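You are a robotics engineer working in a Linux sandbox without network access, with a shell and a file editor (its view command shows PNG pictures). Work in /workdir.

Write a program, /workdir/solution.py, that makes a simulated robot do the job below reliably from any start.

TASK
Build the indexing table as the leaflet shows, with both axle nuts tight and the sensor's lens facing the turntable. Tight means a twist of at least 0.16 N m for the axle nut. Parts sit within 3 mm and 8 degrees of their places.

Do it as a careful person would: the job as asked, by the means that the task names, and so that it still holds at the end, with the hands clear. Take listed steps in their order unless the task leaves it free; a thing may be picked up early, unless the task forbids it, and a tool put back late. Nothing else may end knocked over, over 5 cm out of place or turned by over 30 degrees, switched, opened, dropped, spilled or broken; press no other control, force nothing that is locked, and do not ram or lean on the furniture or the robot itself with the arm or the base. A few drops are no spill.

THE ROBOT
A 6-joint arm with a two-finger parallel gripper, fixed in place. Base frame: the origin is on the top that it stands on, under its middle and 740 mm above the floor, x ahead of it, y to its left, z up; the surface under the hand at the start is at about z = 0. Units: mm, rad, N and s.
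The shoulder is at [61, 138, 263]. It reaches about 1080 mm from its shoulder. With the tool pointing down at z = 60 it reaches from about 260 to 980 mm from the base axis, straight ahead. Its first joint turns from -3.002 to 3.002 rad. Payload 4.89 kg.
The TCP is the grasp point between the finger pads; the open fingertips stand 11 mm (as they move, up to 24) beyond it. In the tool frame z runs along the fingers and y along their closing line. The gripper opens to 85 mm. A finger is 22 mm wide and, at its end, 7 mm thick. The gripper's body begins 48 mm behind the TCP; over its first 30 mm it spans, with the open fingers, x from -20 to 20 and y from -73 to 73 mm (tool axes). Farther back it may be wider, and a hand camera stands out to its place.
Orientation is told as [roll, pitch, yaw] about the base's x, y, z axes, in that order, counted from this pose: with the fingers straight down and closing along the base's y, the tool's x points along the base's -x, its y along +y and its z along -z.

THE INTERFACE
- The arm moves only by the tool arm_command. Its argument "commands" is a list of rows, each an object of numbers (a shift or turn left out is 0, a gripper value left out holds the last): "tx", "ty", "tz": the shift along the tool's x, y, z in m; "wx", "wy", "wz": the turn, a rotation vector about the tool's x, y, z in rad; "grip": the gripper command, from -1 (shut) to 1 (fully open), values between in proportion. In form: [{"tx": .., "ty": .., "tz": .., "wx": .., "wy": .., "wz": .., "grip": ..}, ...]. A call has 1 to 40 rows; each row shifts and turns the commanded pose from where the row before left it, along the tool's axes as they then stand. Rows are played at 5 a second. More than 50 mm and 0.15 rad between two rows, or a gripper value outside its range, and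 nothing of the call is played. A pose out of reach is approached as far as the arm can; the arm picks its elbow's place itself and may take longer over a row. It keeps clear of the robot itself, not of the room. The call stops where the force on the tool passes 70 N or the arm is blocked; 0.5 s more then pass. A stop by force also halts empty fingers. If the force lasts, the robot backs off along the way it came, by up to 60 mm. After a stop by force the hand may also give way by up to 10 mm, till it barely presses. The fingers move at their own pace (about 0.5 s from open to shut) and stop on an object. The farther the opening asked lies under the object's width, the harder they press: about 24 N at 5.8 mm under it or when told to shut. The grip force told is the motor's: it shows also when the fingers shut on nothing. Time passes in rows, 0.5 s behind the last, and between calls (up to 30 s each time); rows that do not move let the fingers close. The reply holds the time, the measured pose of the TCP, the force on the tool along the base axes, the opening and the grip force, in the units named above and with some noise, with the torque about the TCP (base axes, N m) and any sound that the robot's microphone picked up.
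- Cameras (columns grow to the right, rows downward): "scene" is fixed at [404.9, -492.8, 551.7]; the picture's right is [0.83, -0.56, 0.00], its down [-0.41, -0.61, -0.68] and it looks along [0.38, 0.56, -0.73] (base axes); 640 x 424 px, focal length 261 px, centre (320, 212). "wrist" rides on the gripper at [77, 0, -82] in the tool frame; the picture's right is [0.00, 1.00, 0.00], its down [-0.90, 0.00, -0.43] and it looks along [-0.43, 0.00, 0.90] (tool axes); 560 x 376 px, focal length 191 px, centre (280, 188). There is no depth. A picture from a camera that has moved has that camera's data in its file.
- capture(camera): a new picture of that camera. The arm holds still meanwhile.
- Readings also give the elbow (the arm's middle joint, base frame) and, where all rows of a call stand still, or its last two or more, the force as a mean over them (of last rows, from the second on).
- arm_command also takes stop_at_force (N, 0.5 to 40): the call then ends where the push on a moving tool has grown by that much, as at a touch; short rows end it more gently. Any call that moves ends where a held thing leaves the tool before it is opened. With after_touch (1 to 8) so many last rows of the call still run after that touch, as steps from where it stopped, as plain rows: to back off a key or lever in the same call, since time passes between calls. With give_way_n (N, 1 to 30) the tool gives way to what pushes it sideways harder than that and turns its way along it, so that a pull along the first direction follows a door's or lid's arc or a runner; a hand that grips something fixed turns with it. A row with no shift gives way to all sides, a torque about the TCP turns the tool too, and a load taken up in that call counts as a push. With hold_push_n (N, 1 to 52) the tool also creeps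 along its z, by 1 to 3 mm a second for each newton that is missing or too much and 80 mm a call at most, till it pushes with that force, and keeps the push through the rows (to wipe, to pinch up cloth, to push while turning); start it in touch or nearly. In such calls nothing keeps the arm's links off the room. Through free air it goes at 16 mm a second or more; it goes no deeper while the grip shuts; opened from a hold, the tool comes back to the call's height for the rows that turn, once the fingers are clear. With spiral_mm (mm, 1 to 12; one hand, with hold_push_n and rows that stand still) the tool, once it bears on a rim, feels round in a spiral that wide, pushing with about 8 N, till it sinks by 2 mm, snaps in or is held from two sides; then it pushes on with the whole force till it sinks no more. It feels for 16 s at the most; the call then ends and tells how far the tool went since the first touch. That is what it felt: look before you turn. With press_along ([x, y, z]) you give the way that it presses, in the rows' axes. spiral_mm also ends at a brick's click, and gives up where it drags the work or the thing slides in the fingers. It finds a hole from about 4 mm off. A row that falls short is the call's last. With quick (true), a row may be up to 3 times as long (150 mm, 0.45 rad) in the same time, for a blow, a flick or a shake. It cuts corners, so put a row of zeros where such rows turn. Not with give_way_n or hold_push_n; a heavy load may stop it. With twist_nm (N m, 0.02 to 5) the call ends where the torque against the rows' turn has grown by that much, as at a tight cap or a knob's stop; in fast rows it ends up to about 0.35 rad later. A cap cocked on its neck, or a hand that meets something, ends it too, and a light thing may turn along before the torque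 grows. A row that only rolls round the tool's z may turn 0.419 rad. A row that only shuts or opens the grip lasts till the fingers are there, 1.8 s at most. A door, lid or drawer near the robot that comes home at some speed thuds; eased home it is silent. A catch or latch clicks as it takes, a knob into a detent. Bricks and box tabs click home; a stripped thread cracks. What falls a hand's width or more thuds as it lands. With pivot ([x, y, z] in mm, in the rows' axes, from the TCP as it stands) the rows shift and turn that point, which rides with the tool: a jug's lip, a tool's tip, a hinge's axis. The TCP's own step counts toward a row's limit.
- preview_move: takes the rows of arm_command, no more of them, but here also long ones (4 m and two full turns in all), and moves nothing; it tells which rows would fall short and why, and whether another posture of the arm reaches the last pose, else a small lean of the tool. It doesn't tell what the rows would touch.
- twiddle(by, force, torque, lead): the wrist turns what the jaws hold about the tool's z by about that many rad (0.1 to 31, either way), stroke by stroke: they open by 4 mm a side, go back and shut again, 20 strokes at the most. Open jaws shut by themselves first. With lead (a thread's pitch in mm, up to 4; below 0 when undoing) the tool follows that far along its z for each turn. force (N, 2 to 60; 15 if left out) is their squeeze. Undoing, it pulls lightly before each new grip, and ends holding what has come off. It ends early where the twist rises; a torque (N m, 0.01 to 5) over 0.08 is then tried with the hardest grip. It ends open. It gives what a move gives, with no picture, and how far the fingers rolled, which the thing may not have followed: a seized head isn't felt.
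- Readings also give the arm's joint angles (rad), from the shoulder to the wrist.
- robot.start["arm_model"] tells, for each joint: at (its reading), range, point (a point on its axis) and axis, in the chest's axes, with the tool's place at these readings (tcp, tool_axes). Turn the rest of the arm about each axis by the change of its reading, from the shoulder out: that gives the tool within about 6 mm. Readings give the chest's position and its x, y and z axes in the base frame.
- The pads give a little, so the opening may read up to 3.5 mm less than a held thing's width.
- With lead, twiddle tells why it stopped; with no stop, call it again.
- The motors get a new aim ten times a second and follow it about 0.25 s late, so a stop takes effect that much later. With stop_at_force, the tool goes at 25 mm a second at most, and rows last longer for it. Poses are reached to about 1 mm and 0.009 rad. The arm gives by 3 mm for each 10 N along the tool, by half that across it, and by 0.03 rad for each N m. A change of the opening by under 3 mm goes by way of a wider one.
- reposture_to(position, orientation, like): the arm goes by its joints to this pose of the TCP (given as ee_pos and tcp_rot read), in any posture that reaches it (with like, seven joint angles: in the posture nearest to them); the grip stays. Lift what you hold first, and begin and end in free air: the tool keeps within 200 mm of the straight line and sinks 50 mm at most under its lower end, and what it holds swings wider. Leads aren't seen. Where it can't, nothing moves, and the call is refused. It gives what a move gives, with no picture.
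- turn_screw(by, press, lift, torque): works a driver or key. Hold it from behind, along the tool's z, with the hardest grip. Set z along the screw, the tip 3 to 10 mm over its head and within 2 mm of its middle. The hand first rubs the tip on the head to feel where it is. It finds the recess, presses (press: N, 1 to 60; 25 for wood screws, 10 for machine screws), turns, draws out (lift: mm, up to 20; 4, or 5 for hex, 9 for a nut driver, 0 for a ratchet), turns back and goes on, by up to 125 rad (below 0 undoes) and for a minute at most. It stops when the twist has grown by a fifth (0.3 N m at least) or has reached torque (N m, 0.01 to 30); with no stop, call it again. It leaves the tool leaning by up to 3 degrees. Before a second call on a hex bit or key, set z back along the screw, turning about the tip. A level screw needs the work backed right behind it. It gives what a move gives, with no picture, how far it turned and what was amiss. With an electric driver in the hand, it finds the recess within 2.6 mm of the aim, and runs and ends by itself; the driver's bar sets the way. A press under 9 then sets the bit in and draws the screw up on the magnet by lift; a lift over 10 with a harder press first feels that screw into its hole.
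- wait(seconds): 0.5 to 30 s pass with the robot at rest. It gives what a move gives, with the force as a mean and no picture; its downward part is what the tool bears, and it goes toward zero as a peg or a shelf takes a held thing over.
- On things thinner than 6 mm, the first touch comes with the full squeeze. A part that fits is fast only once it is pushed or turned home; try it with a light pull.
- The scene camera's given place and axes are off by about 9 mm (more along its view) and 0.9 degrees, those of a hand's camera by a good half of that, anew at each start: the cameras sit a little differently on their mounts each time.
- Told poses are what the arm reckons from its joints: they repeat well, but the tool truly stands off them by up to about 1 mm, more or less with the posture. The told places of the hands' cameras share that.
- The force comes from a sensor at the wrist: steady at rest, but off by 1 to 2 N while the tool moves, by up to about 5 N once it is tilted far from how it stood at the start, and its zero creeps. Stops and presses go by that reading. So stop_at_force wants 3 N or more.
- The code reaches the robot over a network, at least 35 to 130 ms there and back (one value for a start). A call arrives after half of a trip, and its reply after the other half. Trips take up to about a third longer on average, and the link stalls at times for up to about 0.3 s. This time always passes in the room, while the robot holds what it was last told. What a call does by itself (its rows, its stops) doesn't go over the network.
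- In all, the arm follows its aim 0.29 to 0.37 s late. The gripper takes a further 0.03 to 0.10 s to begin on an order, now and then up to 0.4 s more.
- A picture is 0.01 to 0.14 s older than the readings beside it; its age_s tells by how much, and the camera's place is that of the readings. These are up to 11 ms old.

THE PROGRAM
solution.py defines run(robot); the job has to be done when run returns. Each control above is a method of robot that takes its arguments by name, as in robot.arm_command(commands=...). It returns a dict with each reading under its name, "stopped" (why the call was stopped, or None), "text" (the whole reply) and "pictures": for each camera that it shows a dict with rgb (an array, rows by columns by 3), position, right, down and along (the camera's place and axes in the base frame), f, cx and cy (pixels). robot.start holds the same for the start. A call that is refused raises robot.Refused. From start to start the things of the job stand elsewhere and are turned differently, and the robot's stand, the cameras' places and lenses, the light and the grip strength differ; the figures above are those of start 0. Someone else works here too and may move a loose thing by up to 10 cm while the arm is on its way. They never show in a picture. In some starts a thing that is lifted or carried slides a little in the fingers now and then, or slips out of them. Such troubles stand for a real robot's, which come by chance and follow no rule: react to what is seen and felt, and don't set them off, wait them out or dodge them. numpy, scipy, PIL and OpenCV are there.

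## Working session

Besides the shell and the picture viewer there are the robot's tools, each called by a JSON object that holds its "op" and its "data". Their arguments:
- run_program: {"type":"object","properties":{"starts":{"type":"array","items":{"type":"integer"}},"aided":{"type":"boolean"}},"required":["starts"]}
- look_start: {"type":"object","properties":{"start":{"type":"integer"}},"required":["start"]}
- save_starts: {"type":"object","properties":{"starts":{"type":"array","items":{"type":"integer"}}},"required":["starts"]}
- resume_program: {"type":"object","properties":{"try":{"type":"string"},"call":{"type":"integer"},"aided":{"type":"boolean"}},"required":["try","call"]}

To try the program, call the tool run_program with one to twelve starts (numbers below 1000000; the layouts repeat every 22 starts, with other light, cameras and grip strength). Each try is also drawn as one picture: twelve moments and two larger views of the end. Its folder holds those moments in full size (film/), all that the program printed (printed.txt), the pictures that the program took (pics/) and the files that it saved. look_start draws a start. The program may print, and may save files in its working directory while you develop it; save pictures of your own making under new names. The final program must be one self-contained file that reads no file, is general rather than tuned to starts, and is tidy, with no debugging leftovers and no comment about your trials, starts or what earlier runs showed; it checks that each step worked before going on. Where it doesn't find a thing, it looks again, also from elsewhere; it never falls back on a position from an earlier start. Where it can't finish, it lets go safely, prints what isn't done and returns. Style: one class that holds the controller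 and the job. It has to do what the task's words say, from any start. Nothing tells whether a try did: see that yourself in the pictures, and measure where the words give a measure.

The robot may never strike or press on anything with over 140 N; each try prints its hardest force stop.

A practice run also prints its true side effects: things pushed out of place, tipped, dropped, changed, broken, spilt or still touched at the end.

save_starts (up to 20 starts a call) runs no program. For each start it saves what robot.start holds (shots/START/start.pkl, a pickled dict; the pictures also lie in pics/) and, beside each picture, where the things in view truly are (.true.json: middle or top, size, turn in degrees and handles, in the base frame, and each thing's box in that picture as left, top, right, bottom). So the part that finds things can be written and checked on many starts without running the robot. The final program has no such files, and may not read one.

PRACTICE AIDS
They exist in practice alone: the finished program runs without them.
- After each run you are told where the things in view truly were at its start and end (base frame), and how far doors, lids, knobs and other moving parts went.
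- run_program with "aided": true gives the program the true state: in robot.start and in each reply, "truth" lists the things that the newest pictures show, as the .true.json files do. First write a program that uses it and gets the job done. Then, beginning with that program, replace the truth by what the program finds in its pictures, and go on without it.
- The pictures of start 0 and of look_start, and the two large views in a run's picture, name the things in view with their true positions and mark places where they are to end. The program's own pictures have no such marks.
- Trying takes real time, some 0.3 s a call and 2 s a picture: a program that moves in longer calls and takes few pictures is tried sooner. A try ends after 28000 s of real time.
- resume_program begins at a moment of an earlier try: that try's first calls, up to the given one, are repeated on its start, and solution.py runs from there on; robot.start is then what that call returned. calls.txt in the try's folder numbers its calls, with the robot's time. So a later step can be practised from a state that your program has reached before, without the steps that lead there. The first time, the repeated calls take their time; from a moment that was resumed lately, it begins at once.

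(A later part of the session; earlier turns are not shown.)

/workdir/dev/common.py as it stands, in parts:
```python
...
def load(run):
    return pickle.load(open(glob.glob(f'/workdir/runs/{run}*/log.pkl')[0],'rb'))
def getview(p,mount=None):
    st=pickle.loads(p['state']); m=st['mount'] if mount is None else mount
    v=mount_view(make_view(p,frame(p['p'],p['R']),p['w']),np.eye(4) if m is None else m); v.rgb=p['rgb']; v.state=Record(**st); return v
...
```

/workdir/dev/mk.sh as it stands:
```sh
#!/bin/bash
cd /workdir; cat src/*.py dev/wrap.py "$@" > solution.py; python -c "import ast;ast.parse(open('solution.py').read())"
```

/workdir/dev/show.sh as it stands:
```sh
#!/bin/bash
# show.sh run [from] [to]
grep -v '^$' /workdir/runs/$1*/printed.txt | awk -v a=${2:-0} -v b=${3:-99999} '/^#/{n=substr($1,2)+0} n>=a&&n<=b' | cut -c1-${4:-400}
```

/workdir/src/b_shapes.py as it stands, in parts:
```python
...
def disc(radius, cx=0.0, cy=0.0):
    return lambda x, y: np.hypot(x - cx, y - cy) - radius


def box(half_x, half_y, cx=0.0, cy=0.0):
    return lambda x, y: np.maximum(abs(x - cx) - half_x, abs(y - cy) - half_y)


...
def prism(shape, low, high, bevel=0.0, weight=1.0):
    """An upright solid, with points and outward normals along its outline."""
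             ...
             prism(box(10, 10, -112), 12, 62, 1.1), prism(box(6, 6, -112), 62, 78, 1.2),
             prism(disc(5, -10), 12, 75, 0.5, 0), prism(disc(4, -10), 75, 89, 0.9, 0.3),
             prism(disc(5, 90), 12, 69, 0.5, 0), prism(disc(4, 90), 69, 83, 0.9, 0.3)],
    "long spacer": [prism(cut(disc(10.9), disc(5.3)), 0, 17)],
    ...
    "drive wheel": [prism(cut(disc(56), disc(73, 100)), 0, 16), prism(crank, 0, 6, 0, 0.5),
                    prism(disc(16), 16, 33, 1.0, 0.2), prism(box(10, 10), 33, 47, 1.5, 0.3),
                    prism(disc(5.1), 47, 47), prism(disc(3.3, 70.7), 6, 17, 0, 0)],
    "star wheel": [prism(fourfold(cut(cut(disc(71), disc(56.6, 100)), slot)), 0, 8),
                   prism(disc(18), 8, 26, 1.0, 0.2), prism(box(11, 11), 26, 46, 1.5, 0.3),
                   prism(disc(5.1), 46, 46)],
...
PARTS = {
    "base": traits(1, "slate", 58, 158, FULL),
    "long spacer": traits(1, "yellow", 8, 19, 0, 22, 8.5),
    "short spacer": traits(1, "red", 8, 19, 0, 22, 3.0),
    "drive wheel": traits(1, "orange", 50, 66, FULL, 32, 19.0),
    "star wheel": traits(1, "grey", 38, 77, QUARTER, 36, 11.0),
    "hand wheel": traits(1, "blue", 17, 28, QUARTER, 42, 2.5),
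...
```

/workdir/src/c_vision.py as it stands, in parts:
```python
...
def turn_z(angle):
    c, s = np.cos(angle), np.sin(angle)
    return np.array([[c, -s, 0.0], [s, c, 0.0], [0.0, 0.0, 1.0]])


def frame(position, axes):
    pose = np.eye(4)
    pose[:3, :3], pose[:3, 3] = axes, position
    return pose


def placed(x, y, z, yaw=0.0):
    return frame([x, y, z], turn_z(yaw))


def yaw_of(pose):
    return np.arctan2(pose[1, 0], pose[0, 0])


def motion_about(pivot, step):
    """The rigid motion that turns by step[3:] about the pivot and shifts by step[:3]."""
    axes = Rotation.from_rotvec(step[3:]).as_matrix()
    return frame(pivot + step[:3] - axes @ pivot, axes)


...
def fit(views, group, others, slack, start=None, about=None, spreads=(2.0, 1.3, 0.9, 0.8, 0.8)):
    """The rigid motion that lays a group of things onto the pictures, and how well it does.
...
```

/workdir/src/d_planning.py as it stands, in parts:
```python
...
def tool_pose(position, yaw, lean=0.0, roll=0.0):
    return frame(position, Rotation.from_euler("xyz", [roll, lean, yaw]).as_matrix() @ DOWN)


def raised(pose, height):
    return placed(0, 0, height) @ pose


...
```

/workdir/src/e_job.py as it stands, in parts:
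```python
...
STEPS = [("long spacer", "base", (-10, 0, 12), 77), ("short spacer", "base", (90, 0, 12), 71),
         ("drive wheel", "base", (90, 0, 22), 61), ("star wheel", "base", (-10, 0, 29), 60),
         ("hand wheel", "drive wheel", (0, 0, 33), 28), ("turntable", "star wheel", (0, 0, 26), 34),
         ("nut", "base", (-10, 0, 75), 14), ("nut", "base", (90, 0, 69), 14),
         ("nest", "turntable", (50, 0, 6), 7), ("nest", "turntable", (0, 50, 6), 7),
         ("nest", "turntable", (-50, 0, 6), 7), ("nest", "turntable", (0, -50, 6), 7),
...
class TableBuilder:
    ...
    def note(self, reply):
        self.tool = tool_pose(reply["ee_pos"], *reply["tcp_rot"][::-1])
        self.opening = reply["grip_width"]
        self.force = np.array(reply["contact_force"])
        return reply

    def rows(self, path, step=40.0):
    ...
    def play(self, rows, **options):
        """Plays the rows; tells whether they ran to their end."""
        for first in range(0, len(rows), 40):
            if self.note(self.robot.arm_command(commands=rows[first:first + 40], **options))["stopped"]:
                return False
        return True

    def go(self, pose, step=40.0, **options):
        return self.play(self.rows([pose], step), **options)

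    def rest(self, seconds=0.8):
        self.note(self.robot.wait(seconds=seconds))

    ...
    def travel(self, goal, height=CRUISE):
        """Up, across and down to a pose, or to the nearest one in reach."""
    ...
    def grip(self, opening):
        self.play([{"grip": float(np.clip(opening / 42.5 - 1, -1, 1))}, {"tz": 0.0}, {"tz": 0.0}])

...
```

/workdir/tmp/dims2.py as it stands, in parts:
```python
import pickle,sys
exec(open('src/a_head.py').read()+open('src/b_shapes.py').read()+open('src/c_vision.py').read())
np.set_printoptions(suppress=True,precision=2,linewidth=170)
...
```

View /workdir/tmp/m.png

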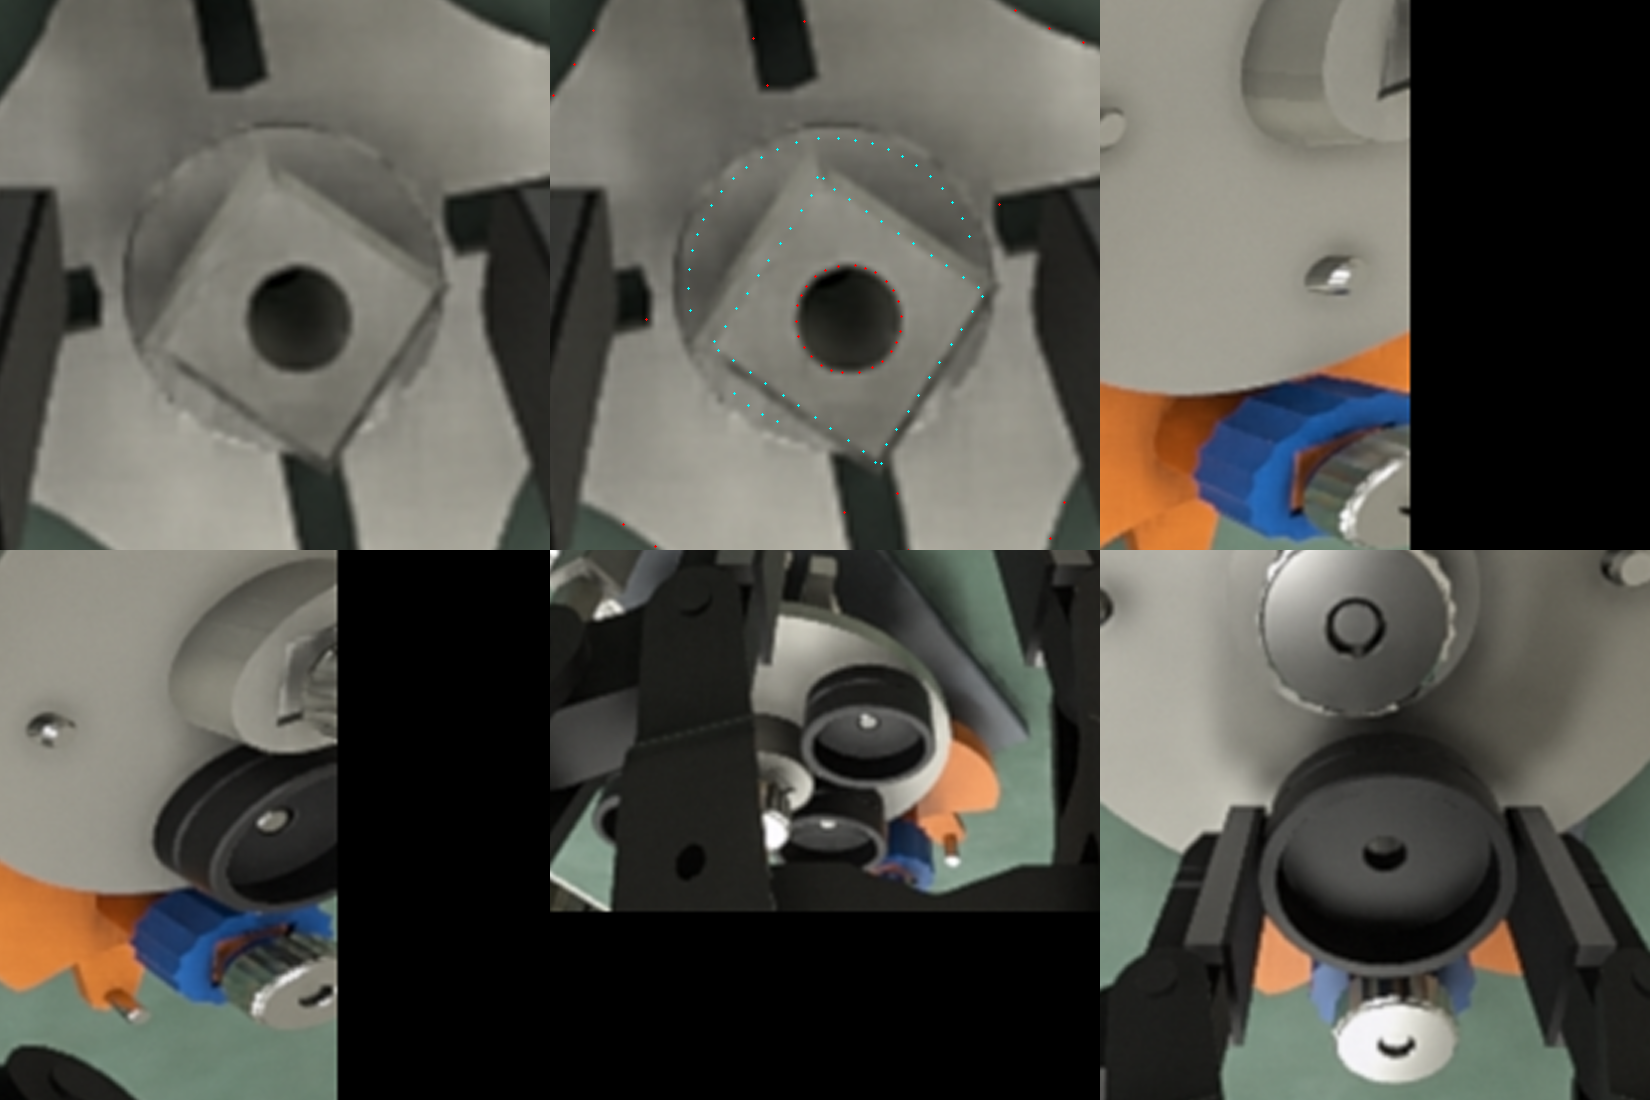

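```bash
cd /workdir; python - <<'E'
s=open('src/b_shapes.py').read()
s=s.replace("12, 75, 0.5, 0), prism(disc(4, -10), 75,","12, 77, 0.5, 0), prism(disc(4, -10), 77,").replace("12, 69, 0.5, 0), prism(disc(4, 90), 69,","12, 71, 0.5, 0), prism(disc(4, 90), 71,")
s=s.replace("16, 33, 1.0, 0.2), prism(box(10, 10), 33,","16, 34, 1.0, 0.2), prism(box(10, 10), 34,")
s=s.replace("prism(disc(18), 8, 26, 1.0, 0.2), prism(box(11, 11), 26,","prism(disc(19), 8, 27, 1.0, 0.2), prism(box(11, 11), 27,")
s=s.replace("QUARTER, 36, 11.0","QUARTER, 38, 11.0")
open('src/b_shapes.py','w').write(s)
E
sed -n 268,274p runs/010_start0/calls.txt | cut -c1-200
cat > tmp/exp1.py <<'E'
def DEVMAIN(j):
    r=j.robot
    def M(tag):
        d=j.note(r.wait(seconds=0.8)); print('   M',tag,d['moment'],d['tcp_rot'],d['grasp_force'],d['joint angles'])
    M('open')
    j.grip(0); M('shut')
    for i in range(8):
        j.play([{'wz':0.008}]); M(i)
    j.grip(44); M('open')
    j.grip(0); M('shut')
    j.play([{'wz':0.01}]*30,twist_nm=0.22); M('tw')
    j.grip(44); M('open')
    for t in (0.4,0.55,0.8,1.5):
        j.note(r.twiddle(by=2,force=20,torque=t,lead=1.25)); M(t)
    j.go(raised(j.tool,50)); j.rest()
    P=tool_pose([485,74,135],0.1)
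    j.travel(P); rng=np.random.default_rng(0)
    for name,off in (('up8',motion_about(P[:3,3],np.r_[0,0,8,0,0,0.])),('mixed',motion_about(P[:3,3],np.r_[4,4,8,.02,.02,.03])),('none',np.eye(4))):
        aim=j.tool
        for i in range(7):
            G=placed(*rng.uniform(-1,1,2),0)@P
            j.tool=aim; j.play(j.rows([off@G,off@G,G],4)); aim=G; d=j.note(r.wait(seconds=0.8))
            print('   E',name,G[:2,3]-P[:2,3],j.tool[:3,3]-G[:3,3],1000*Rotation.from_matrix(j.tool[:3,:3]@G[:3,:3].T).as_rotvec())
    j.tool=aim
    for i in range(10):
        j.tool=aim; aim=raised(aim,-1.5); j.go(aim); d=j.note(r.wait(seconds=0.5)); print('   E down',j.tool[:3,3]-aim[:3,3],d['joint angles'])
    for i in range(10):
        j.tool=aim; aim=placed(0,.3,0)@aim; j.go(aim); d=j.note(r.wait(seconds=0.5)); print('   E y',j.tool[:3,3]-aim[:3,3],d['joint angles'])
    for i in range(6):
        d=j.note(r.wait(seconds=2)); print('   E wait',j.tool[:3,3]-aim[:3,3],d['joint angles'])
E
dev/mk.sh tmp/exp1.py
```

```text
268 401.1 s wait
269 465.2 s twiddle
270 526.3 s twiddle
271 563.1 s twiddle
272 564.6 s arm_command
273 566.1 s arm_command
274 567.5 s wait
```

{"op": "resume_program", "data": {"try": "010_start0", "call": 271, "aided": true}}

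```text
start 0: the program ran to its end; ended at 820 s after 127 calls; force stops 0; side effects: none; picture: runs/011_start0/film.png
truly, at the start (base frame, mm): indexer base middle [495.0, 74.0, 45.0], turned 1.0 degrees; short spacer middle [752.0, 1.0, 5.0], turned 55.0 degrees; long spacer middle [654.0, -58.0, 9.0], turned 27.0 degrees; drive wheel middle [802.0, 101.0, 24.0], turned -4.0 degrees; star wheel middle [207.0, -80.0, 23.0], turned 26.0 degrees; turntable middle [234.0, 122.0, 10.0], turned 17.0 degrees; hand wheel middle [896.0, -47.0, 7.0], turned 68.0 degrees; workpiece nest middle [448.0, -105.0, 8.0], turned -10.0 degrees; workpiece nest middle [333.0, -53.0, 8.0], turned -176.0 degrees; workpiece nest middle [752.0, -103.0, 8.0], turned -170.0 degrees; workpiece nest middle [526.0, -99.0, 8.0], turned -159.0 degrees; optical sensor middle [364.0, 198.0, 14.0], turned -31.0 degrees; axle nut middle [641.0, -152.0, 7.0], turned 38.0 degrees; axle nut middle [686.0, 14.0, 7.0], turned -105.0 degrees; leaflet middle [432.0, 352.0, 133.0], turned -1.0 degrees
truly, at the end (base frame, mm): indexer base middle [495.0, 74.0, 45.0], turned 1.0 degrees; drive wheel middle [596.0, 75.0, 46.0], turned 1.0 degrees; star wheel middle [485.0, 74.0, 52.0], turned 90.0 degrees; turntable middle [484.0, 74.0, 66.0], turned 0.0 degrees; hand wheel middle [585.0, 75.0, 63.0], turned 92.0 degrees; workpiece nest middle [448.0, -105.0, 8.0], turned -10.0 degrees; workpiece nest middle [333.0, -53.0, 8.0], turned -176.0 degrees; workpiece nest middle [752.0, -103.0, 8.0], turned -170.0 degrees; workpiece nest middle [526.0, -99.0, 8.0], turned -159.0 degrees; optical sensor middle [364.0, 198.0, 14.0], turned -31.0 degrees; axle nut middle [641.0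, -152.0, 7.0], turned 38.0 degrees; axle nut middle [485.0, 74.0, 84.0], turned -103.0 degrees; leaflet middle [432.0, 352.0, 133.0], turned -1.0 degrees
```

```bash
cd /workdir; dev/show.sh 011 | grep -v '^#.*rest\|^#.*n0  p\|^#.*DEVMAIN.*n[0-9]*  p'| cut -c1-260
```

```text
   M open [-0.05, 0.03, -0.01] [0.0, 0.011, -0.831] 0.0 [-0.148, 0.246, 0.0, 2.337, 2.576, 1.564, 0.682]
   M shut [-0.07, 0.03, -0.01] [0.0, 0.011, -0.831] 24.1 [-0.148, 0.246, 0.0, 2.337, 2.574, 1.566, 0.682]
   M 0 [-0.08, 0.11, 0.18] [-0.002, 0.011, -0.832] 23.5 [-0.148, 0.246, 0.0, 2.337, 2.574, 1.566, 0.686]
   M 1 [-0.01, 0.1, 0.21] [-0.001, 0.011, -0.845] 24.3 [-0.147, 0.246, 0.0, 2.335, 2.573, 1.566, 0.698]
   M 2 [-0.1, 0.07, 0.17] [-0.003, 0.011, -0.845] 23.6 [-0.147, 0.246, 0.0, 2.335, 2.571, 1.567, 0.698]
   M 3 [-0.09, 0.07, 0.21] [-0.004, 0.011, -0.855] 23.9 [-0.147, 0.248, 0.0, 2.335, 2.571, 1.567, 0.709]
   M 4 [-0.08, 0.06, 0.21] [-0.005, 0.012, -0.867] 24.0 [-0.147, 0.248, 0.0, 2.334, 2.569, 1.567, 0.721]
   M 5 [-0.07, 0.07, 0.13] [-0.005, 0.012, -0.867] 24.1 [-0.147, 0.248, 0.0, 2.334, 2.567, 1.567, 0.723]
   M 6 [-0.13, 0.11, 0.15] [-0.002, 0.014, -0.88] 24.2 [-0.15, 0.246, 0.0, 2.335, 2.571, 1.562, 0.73]
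   M 7 [-0.09, 0.06, 0.21] [-0.002, 0.014, -0.89] 23.6 [-0.148, 0.246, 0.0, 2.335, 2.571, 1.562, 0.742]
   M open [-0.07, 0.09, -0.02] [-0.002, 0.014, -0.899] 0.1 [-0.148, 0.246, 0.0, 2.335, 2.571, 1.562, 0.75]
   M shut [-0.13, 0.11, -0.03] [-0.002, 0.014, -0.899] 23.9 [-0.148, 0.246, 0.0, 2.335, 2.569, 1.562, 0.75]
#24 t593 DEVMAIN<run<<module> n30 {'twist_nm': 0.22} p[484.7, 73.7, 100.1] r[-0.002, 0.014, -0.913] F[0.3, 0.7, 0.5] w28.8 stopped in row 4: the torque grew by the amount asked; the commanded pose is now the measured one
    TEXT moment: [-0.07, 0.05, -0.15] | joints allow a turn about the tool's z of: [2.269, -3.665] | stopped in row 4: the torque grew by the amount asked; the commanded pose is now the measured one
   M tw [-0.03, -0.02, -0.15] [-0.002, 0.014, -0.913] 23.9 [-0.148, 0.246, 0.0, 2.335, 2.569, 1.562, 0.763]
   M open [-0.03, 0.03, -0.03] [-0.002, 0.014, -0.904] 0.0 [-0.148, 0.246, 0.0, 2.335, 2.569, 1.562, 0.754]
#28 t621 DEVMAIN<run<<module> n0 {'by': 2, 'force': 20, 'torque': 0.4, 'lead': 1.25} p[484.8, 73.0, 100.1] r[-0.007, 0.014, -1.847] F[0.1, 0.6, 0.5] w44.1 
    TEXT mean force: [-0.07, 0.57, 0.64] | moment: [-0.07, 0.02, -0.03] | fingers rolled: 2.007 | strokes: 4
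   M 0.4 [-0.06, -0.06, -0.02] [-0.007, 0.014, -1.847] 0.1 [-0.155, 0.244, 0.0, 2.34, 2.578, 1.555, 1.691]
#30 t646 DEVMAIN<run<<module> n0 {'by': 2, 'force': 20, 'torque': 0.55, 'lead': 1.25} p[484.7, 73.4, 100.0] r[-0.004, 0.019, -1.719] F[0.4, 0.5, 0.3] w44.1 
    TEXT mean force: [0.37, 0.68, 0.4] | moment: [-0.08, 0.04, -0.04] | fingers rolled: 2.007 | strokes: 3
   M 0.55 [-0.13, 0.09, -0.03] [-0.004, 0.019, -1.719] 0.2 [-0.157, 0.243, 0.0, 2.344, 2.583, 1.552, 1.564]
#32 t662 DEVMAIN<run<<module> n0 {'by': 2, 'force': 20, 'torque': 0.8, 'lead': 1.25} p[484.6, 73.2, 100.1] r[-0.019, 0.008, -2.656] F[0.0, 0.0, 0.7] w42.9 
    TEXT mean force: [-0.37, 0.57, 0.55] | moment: [0.02, -0.02, -0.03] | fingers rolled: 2.007 | strokes: 2
   M 0.8 [-0.03, -0.03, -0.02] [-0.019, 0.008, -2.656] 0.1 [-0.157, 0.243, 0.0, 2.342, 2.58, 1.55, 2.499]
#34 t685 DEVMAIN<run<<module> n0 {'by': 2, 'force': 20, 'torque': 1.5, 'lead': 1.25} p[484.5, 73.3, 100.0] r[-0.014, 0.01, -2.544] F[0.0, 0.4, 0.2] w44.1 
    TEXT mean force: [0.07, 0.38, 0.37] | moment: [-0.06, -0.01, -0.03] | fingers rolled: 2.007 | strokes: 2
   M 1.5 [-0.07, 0.02, -0.02] [-0.014, 0.01, -2.544] 0.0 [-0.155, 0.243, 0.0, 2.344, 2.585, 1.553, 2.389]
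   E up8 [ 0.27 -0.46] [-0.27  0.16 -0.2 ] [ 0.5  -4.97  1.  ]
   E up8 [-0.92 -0.97] [ 0.52 -0.03 -0.2 ] [ 0.5  -4.97  1.  ]
   E up8 [0.63 0.83] [ 0.27 -0.33  0.1 ] [ 0.5  -4.97  1.  ]
   E up8 [0.21 0.46] [ 0.79 -0.06  0.2 ] [ 0.5  -4.97  1.  ]
   E up8 [0.09 0.87] [ 0.51 -0.17  0.3 ] [ 0.5  -4.97  1.  ]
   E up8 [ 0.63 -0.99] [0.27 0.39 0.  ] [ 0.5  -4.97  1.  ]
   E up8 [ 0.71 -0.93] [-0.31 -0.37 -0.1 ] [ 0.5  -4.97  1.  ]
   E mixed [ 0.46 -0.65] [0.34 0.35 0.1 ] [ 2.29 -2.78  1.  ]
   E mixed [0.73 0.08] [0.17 0.62 0.4 ] [4.77 2.51 7.99]
   E mixed [-0.4  -0.15] [ 0.5   0.15 -0.5 ] [ 2.19 -1.79 -1.  ]
   E mixed [-0.94 -0.75] [ 0.64 -0.05 -0.2 ] [0.99 0.1  3.  ]
   E mixed [0.34 0.29] [-0.14  0.11  0.2 ] [ 0.2  -1.99  1.  ]
   E mixed [ 0.23 -0.23] [ 0.17 -0.37 -0.6 ] [2.98 0.3  1.  ]
   E mixed [0.99 0.96] [0.21 0.04 0.  ] [2.58 4.28 0.99]
   E none [0.37 0.3 ] [ 0.13  0.4  -0.2 ] [-1.79 -2.19  1.  ]
   E none [ 0.38 -0.22] [ 0.12  0.92 -0.2 ] [-1.79 -2.19  1.  ]
   E none [-0.73  0.44] [ 0.53  0.46 -0.3 ] [-1.79 -2.19  1.  ]
   E none [ 0.05 -0.38] [ 0.15 -0.12 -0.2 ] [-1.79 -2.19  1.  ]
   E none [-0.03  0.78] [-0.37  0.12 -0.3 ] [-1.79 -2.19  1.  ]
   E none [ 0.87 -0.28] [ 0.03  0.58 -0.3 ] [-1.79 -2.19  1.  ]
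   E none [ 0.14 -0.36] [ 0.16 -0.24 -0.2 ] [-1.79 -2.19  1.  ]
   E down [ 0.16 -0.34  0.2 ] [-0.143, 0.157, 0.0, 2.316, 2.475, 1.573, -0.246]
   E down [ 0.26 -0.34 -0.6 ] [-0.143, 0.162, 0.0, 2.318, 2.482, 1.573, -0.246]
   E down [ 0.06 -0.24 -0.2 ] [-0.143, 0.164, 0.0, 2.318, 2.485, 1.573, -0.246]
   E down [ 0.16 -0.24 -0.2 ] [-0.143, 0.169, 0.0, 2.32, 2.492, 1.573, -0.246]
   E down [ 0.16 -0.34  0.2 ] [-0.143, 0.173, 0.0, 2.321, 2.496, 1.573, -0.246]
   E down [ 0.16 -0.34 -0.6 ] [-0.143, 0.178, 0.0, 2.323, 2.503, 1.573, -0.246]
   E down [ 0.06 -0.24  0.1 ] [-0.143, 0.18, 0.0, 2.323, 2.506, 1.573, -0.246]
   E down [ 0.16 -0.34 -0.4 ] [-0.143, 0.185, 0.0, 2.325, 2.513, 1.573, -0.246]
   E down [ 0.16 -0.34  0.  ] [-0.143, 0.188, 0.0, 2.327, 2.517, 1.573, -0.246]
   E down [ 0.16 -0.34  0.4 ] [-0.143, 0.19, 0.0, 2.327, 2.52, 1.573, -0.246]
   E y [ 0.56  0.16 -0.5 ] [-0.141, 0.195, 0.0, 2.327, 2.524, 1.573, -0.243]
   E y [ 0.56 -0.14 -0.5 ] [-0.141, 0.195, 0.0, 2.327, 2.524, 1.573, -0.243]
   E y [-0.24  0.16 -0.8 ] [-0.141, 0.194, 0.0, 2.328, 2.524, 1.573, -0.243]
   E y [-0.24 -0.14 -0.8 ] [-0.141, 0.194, 0.0, 2.328, 2.524, 1.573, -0.243]
   E y [-0.24 -0.44 -0.8 ] [-0.141, 0.194, 0.0, 2.328, 2.524, 1.573, -0.243]
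   E y [ 0.26  0.06 -0.5 ] [-0.138, 0.195, 0.0, 2.327, 2.524, 1.573, -0.241]
   E y [ 0.26 -0.24 -0.5 ] [-0.138, 0.195, 0.0, 2.327, 2.524, 1.573, -0.241]
   E y [-0.44  0.26  0.4 ] [-0.138, 0.19, 0.0, 2.327, 2.522, 1.573, -0.239]
   E y [-0.54 -0.04  0.4 ] [-0.138, 0.19, 0.0, 2.327, 2.522, 1.573, -0.239]
   E y [0.06 0.66 0.3 ] [-0.134, 0.192, 0.0, 2.325, 2.52, 1.573, -0.237]
   E wait [0.06 0.66 0.3 ] [-0.134, 0.192, 0.0, 2.325, 2.52, 1.573, -0.237]
   E wait [0.06 0.66 0.3 ] [-0.134, 0.192, 0.0, 2.325, 2.52, 1.573, -0.237]
   E wait [0.06 0.66 0.3 ] [-0.134, 0.192, 0.0, 2.325, 2.52, 1.573, -0.237]
   E wait [0.06 0.66 0.3 ] [-0.134, 0.192, 0.0, 2.325, 2.52, 1.573, -0.237]
   E wait [0.06 0.66 0.3 ] [-0.134, 0.192, 0.0, 2.325, 2.52, 1.573, -0.237]
   E wait [0.06 0.66 0.3 ] [-0.134, 0.192, 0.0, 2.325, 2.52, 1.573, -0.237]
REAL 160.13166785240173 calls 127
```

```bash
cd /workdir; cat > tmp/t5.py <<'E'
exec(open('dev/common.py').read())
L=load('010')
for k,step in enumerate(STEPS):
    i=12+5*k; v0=getview(L[i]); held=v0.state.held
    for v in (v0,getview(L[i+1])):
        t=Record(kind=step[0],pose=v.tool@held); t0=time.time()
        about=frame(t.pose[:3,3]+[0,0,PARTS[t.kind].grip_low+5],turn_z(yaw_of(v.tool)))
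        out=[]
        for slack in ((3,3,0,0,0,.05),(3,3,3,0,0,.05),(3,3,3,0.005,.1,.05)):
            slack=np.array(slack,float); slack[5]*=PARTS[t.kind].period>0
            r=fit([v],[t],[],slack,about=about,spreads=(1.3,.9,.8,.8,.8,.8))
            d=about[:3,:3].T@(r.pose[:3,3]-t.pose[:3,3]); a=np.degrees(about[:3,:3].T@Rotation.from_matrix(r.motion[:3,:3]).as_rotvec())
            out.append(f"q{r.quality:.2f} {d[0]:5.2f} {d[1]:5.2f} {d[2]:5.2f} tilt{a[1]:5.1f}")
        print(f"{t.kind:13}",' | '.join(out),round(time.time()-t0,2))
E
python tmp/t5.py
```

```text
long spacer   q0.89 -0.58  0.34  0.00 tilt  0.0 | q0.92  0.15  0.42  0.83 tilt  0.0 | q0.93 -0.42  0.37  0.41 tilt  0.8 0.01
long spacer   q0.90 -0.47  0.22 -0.00 tilt  0.0 | q0.92  0.10  0.29  0.67 tilt  0.0 | q0.93 -0.36  0.24  0.31 tilt  0.7 0.01
short spacer  q0.69 -0.64 -0.03 -0.00 tilt -0.0 | q0.70 -0.68 -0.03 -0.04 tilt -0.0 | q0.76 -0.27 -0.00  0.34 tilt -0.9 0.01
short spacer  q0.73 -0.15  0.07  0.00 tilt -0.0 | q0.73 -0.33  0.05 -0.20 tilt -0.0 | q0.81  0.05  0.07  0.16 tilt -0.9 0.01
drive wheel   q0.84  0.11  0.35  0.00 tilt -0.0 | q0.84  0.21  0.38  0.19 tilt -0.0 | q0.85  0.28  0.39  0.15 tilt -0.2 0.02
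drive wheel   q0.85 -0.02  0.02  0.00 tilt -0.0 | q0.85  0.08  0.05  0.20 tilt -0.0 | q0.86  0.16  0.06  0.17 tilt -0.2 0.02
star wheel    q0.19 -0.02  0.56  0.00 tilt -0.0 | q0.19 -0.01  0.56  0.15 tilt  0.0 | q0.21  0.36  0.33 -0.17 tilt -0.8 0.02
star wheel    q0.13 -0.39  0.12  0.00 tilt -0.0 | q0.16 -0.26  0.14  0.73 tilt -0.0 | q0.18 -0.07  0.19 -0.19 tilt -0.5 0.02
hand wheel    q0.91 -0.28  0.16  0.00 tilt  0.0 | q0.91  0.05  0.20  0.38 tilt  0.0 | q0.90 -0.19  0.18  0.18 tilt  0.3 0.01
hand wheel    q0.93 -0.57  0.11  0.00 tilt  0.0 | q0.93 -0.24  0.15  0.40 tilt  0.0 | q0.93 -0.49  0.13  0.18 tilt  0.3 0.01
turntable     q0.90 -0.41  0.28  0.00 tilt  0.0 | q0.91 -0.43  0.27 -0.29 tilt -0.0 | q0.91 -0.43  0.26 -0.29 tilt -0.0 0.02
turntable     q0.86 -0.03  0.16 -0.00 tilt  0.0 | q0.87 -0.07  0.16 -0.34 tilt -0.0 | q0.88 -0.07  0.14 -0.33 tilt  0.0 0.02
nut           q0.71  0.00  0.20 -0.00 tilt -0.0 | q0.70 -0.81  0.13 -0.91 tilt -0.0 | q0.74 -0.18  0.15 -0.54 tilt -1.5 0.01
nut           q0.70 -0.08  0.41  0.00 tilt -0.0 | q0.71 -0.81  0.33 -0.84 tilt -0.0 | q0.71 -0.11  0.36 -0.37 tilt -1.4 0.01
nut           q0.89  0.06  0.22 -0.00 tilt -0.0 | q0.89 -0.13  0.20 -0.20 tilt -0.0 | q0.89 -0.03  0.21 -0.13 tilt -0.1 0.01
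nut           q0.88  0.38  0.26  0.00 tilt -0.0 | q0.89 -0.01  0.24 -0.42 tilt -0.0 | q0.89  0.17  0.25 -0.27 tilt -0.3 0.01
nest          q0.52  0.05  0.09 -0.00 tilt -0.0 | q0.65 -0.73  0.04 -0.82 tilt -0.0 | q0.68 -0.03  0.10 -0.19 tilt -1.1 0.02
nest          q0.64 -0.21  0.21  0.00 tilt -0.0 | q0.74 -0.95  0.13 -0.80 tilt -0.0 | q0.73 -0.21  0.19 -0.08 tilt -1.0 0.01
nest          q0.68 -0.34  0.13  0.00 tilt  0.0 | q0.69 -0.37  0.12 -0.05 tilt  0.0 | q0.69 -0.71  0.11 -0.31 tilt  0.4 0.02
nest          q0.68  0.05  0.15 -0.00 tilt -0.0 | q0.74 -0.29  0.12 -0.41 tilt  0.0 | q0.75 -0.43  0.11 -0.54 tilt  0.2 0.01
nest          q0.49  0.30  0.12 -0.00 tilt -0.0 | q0.65 -0.54 -0.01 -1.15 tilt -0.0 | q0.65 -0.01  0.03 -0.58 tilt -1.2 0.02
nest          q0.57  0.38  0.06 -0.00 tilt -0.0 | q0.71 -0.24 -0.02 -0.92 tilt -0.0 | q0.71  0.29  0.01 -0.38 tilt -1.3 0.01
nest          q0.68 -0.72 -0.09 -0.00 tilt -0.0 | q0.74 -1.38 -0.08 -0.65 tilt -0.0 | q0.73 -0.65 -0.10  0.04 tilt -0.9 0.02
nest          q0.69 -0.49 -0.08 -0.00 tilt -0.0 | q0.73 -1.15 -0.08 -0.65 tilt -0.0 | q0.74 -0.39 -0.08  0.04 tilt -1.0 0.01
sensor        q0.79 -0.04 -0.07  0.00 tilt -0.0 | q0.78  0.11 -0.04  0.16 tilt -0.0 | q0.88  0.72  0.02  0.56 tilt -0.5 0.01
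sensor        q0.78 -0.14 -0.00  0.00 tilt -0.0 | q0.78 -0.26 -0.02 -0.12 tilt -0.0 | q0.79  0.76  0.09  0.56 tilt -0.9 0.01
```

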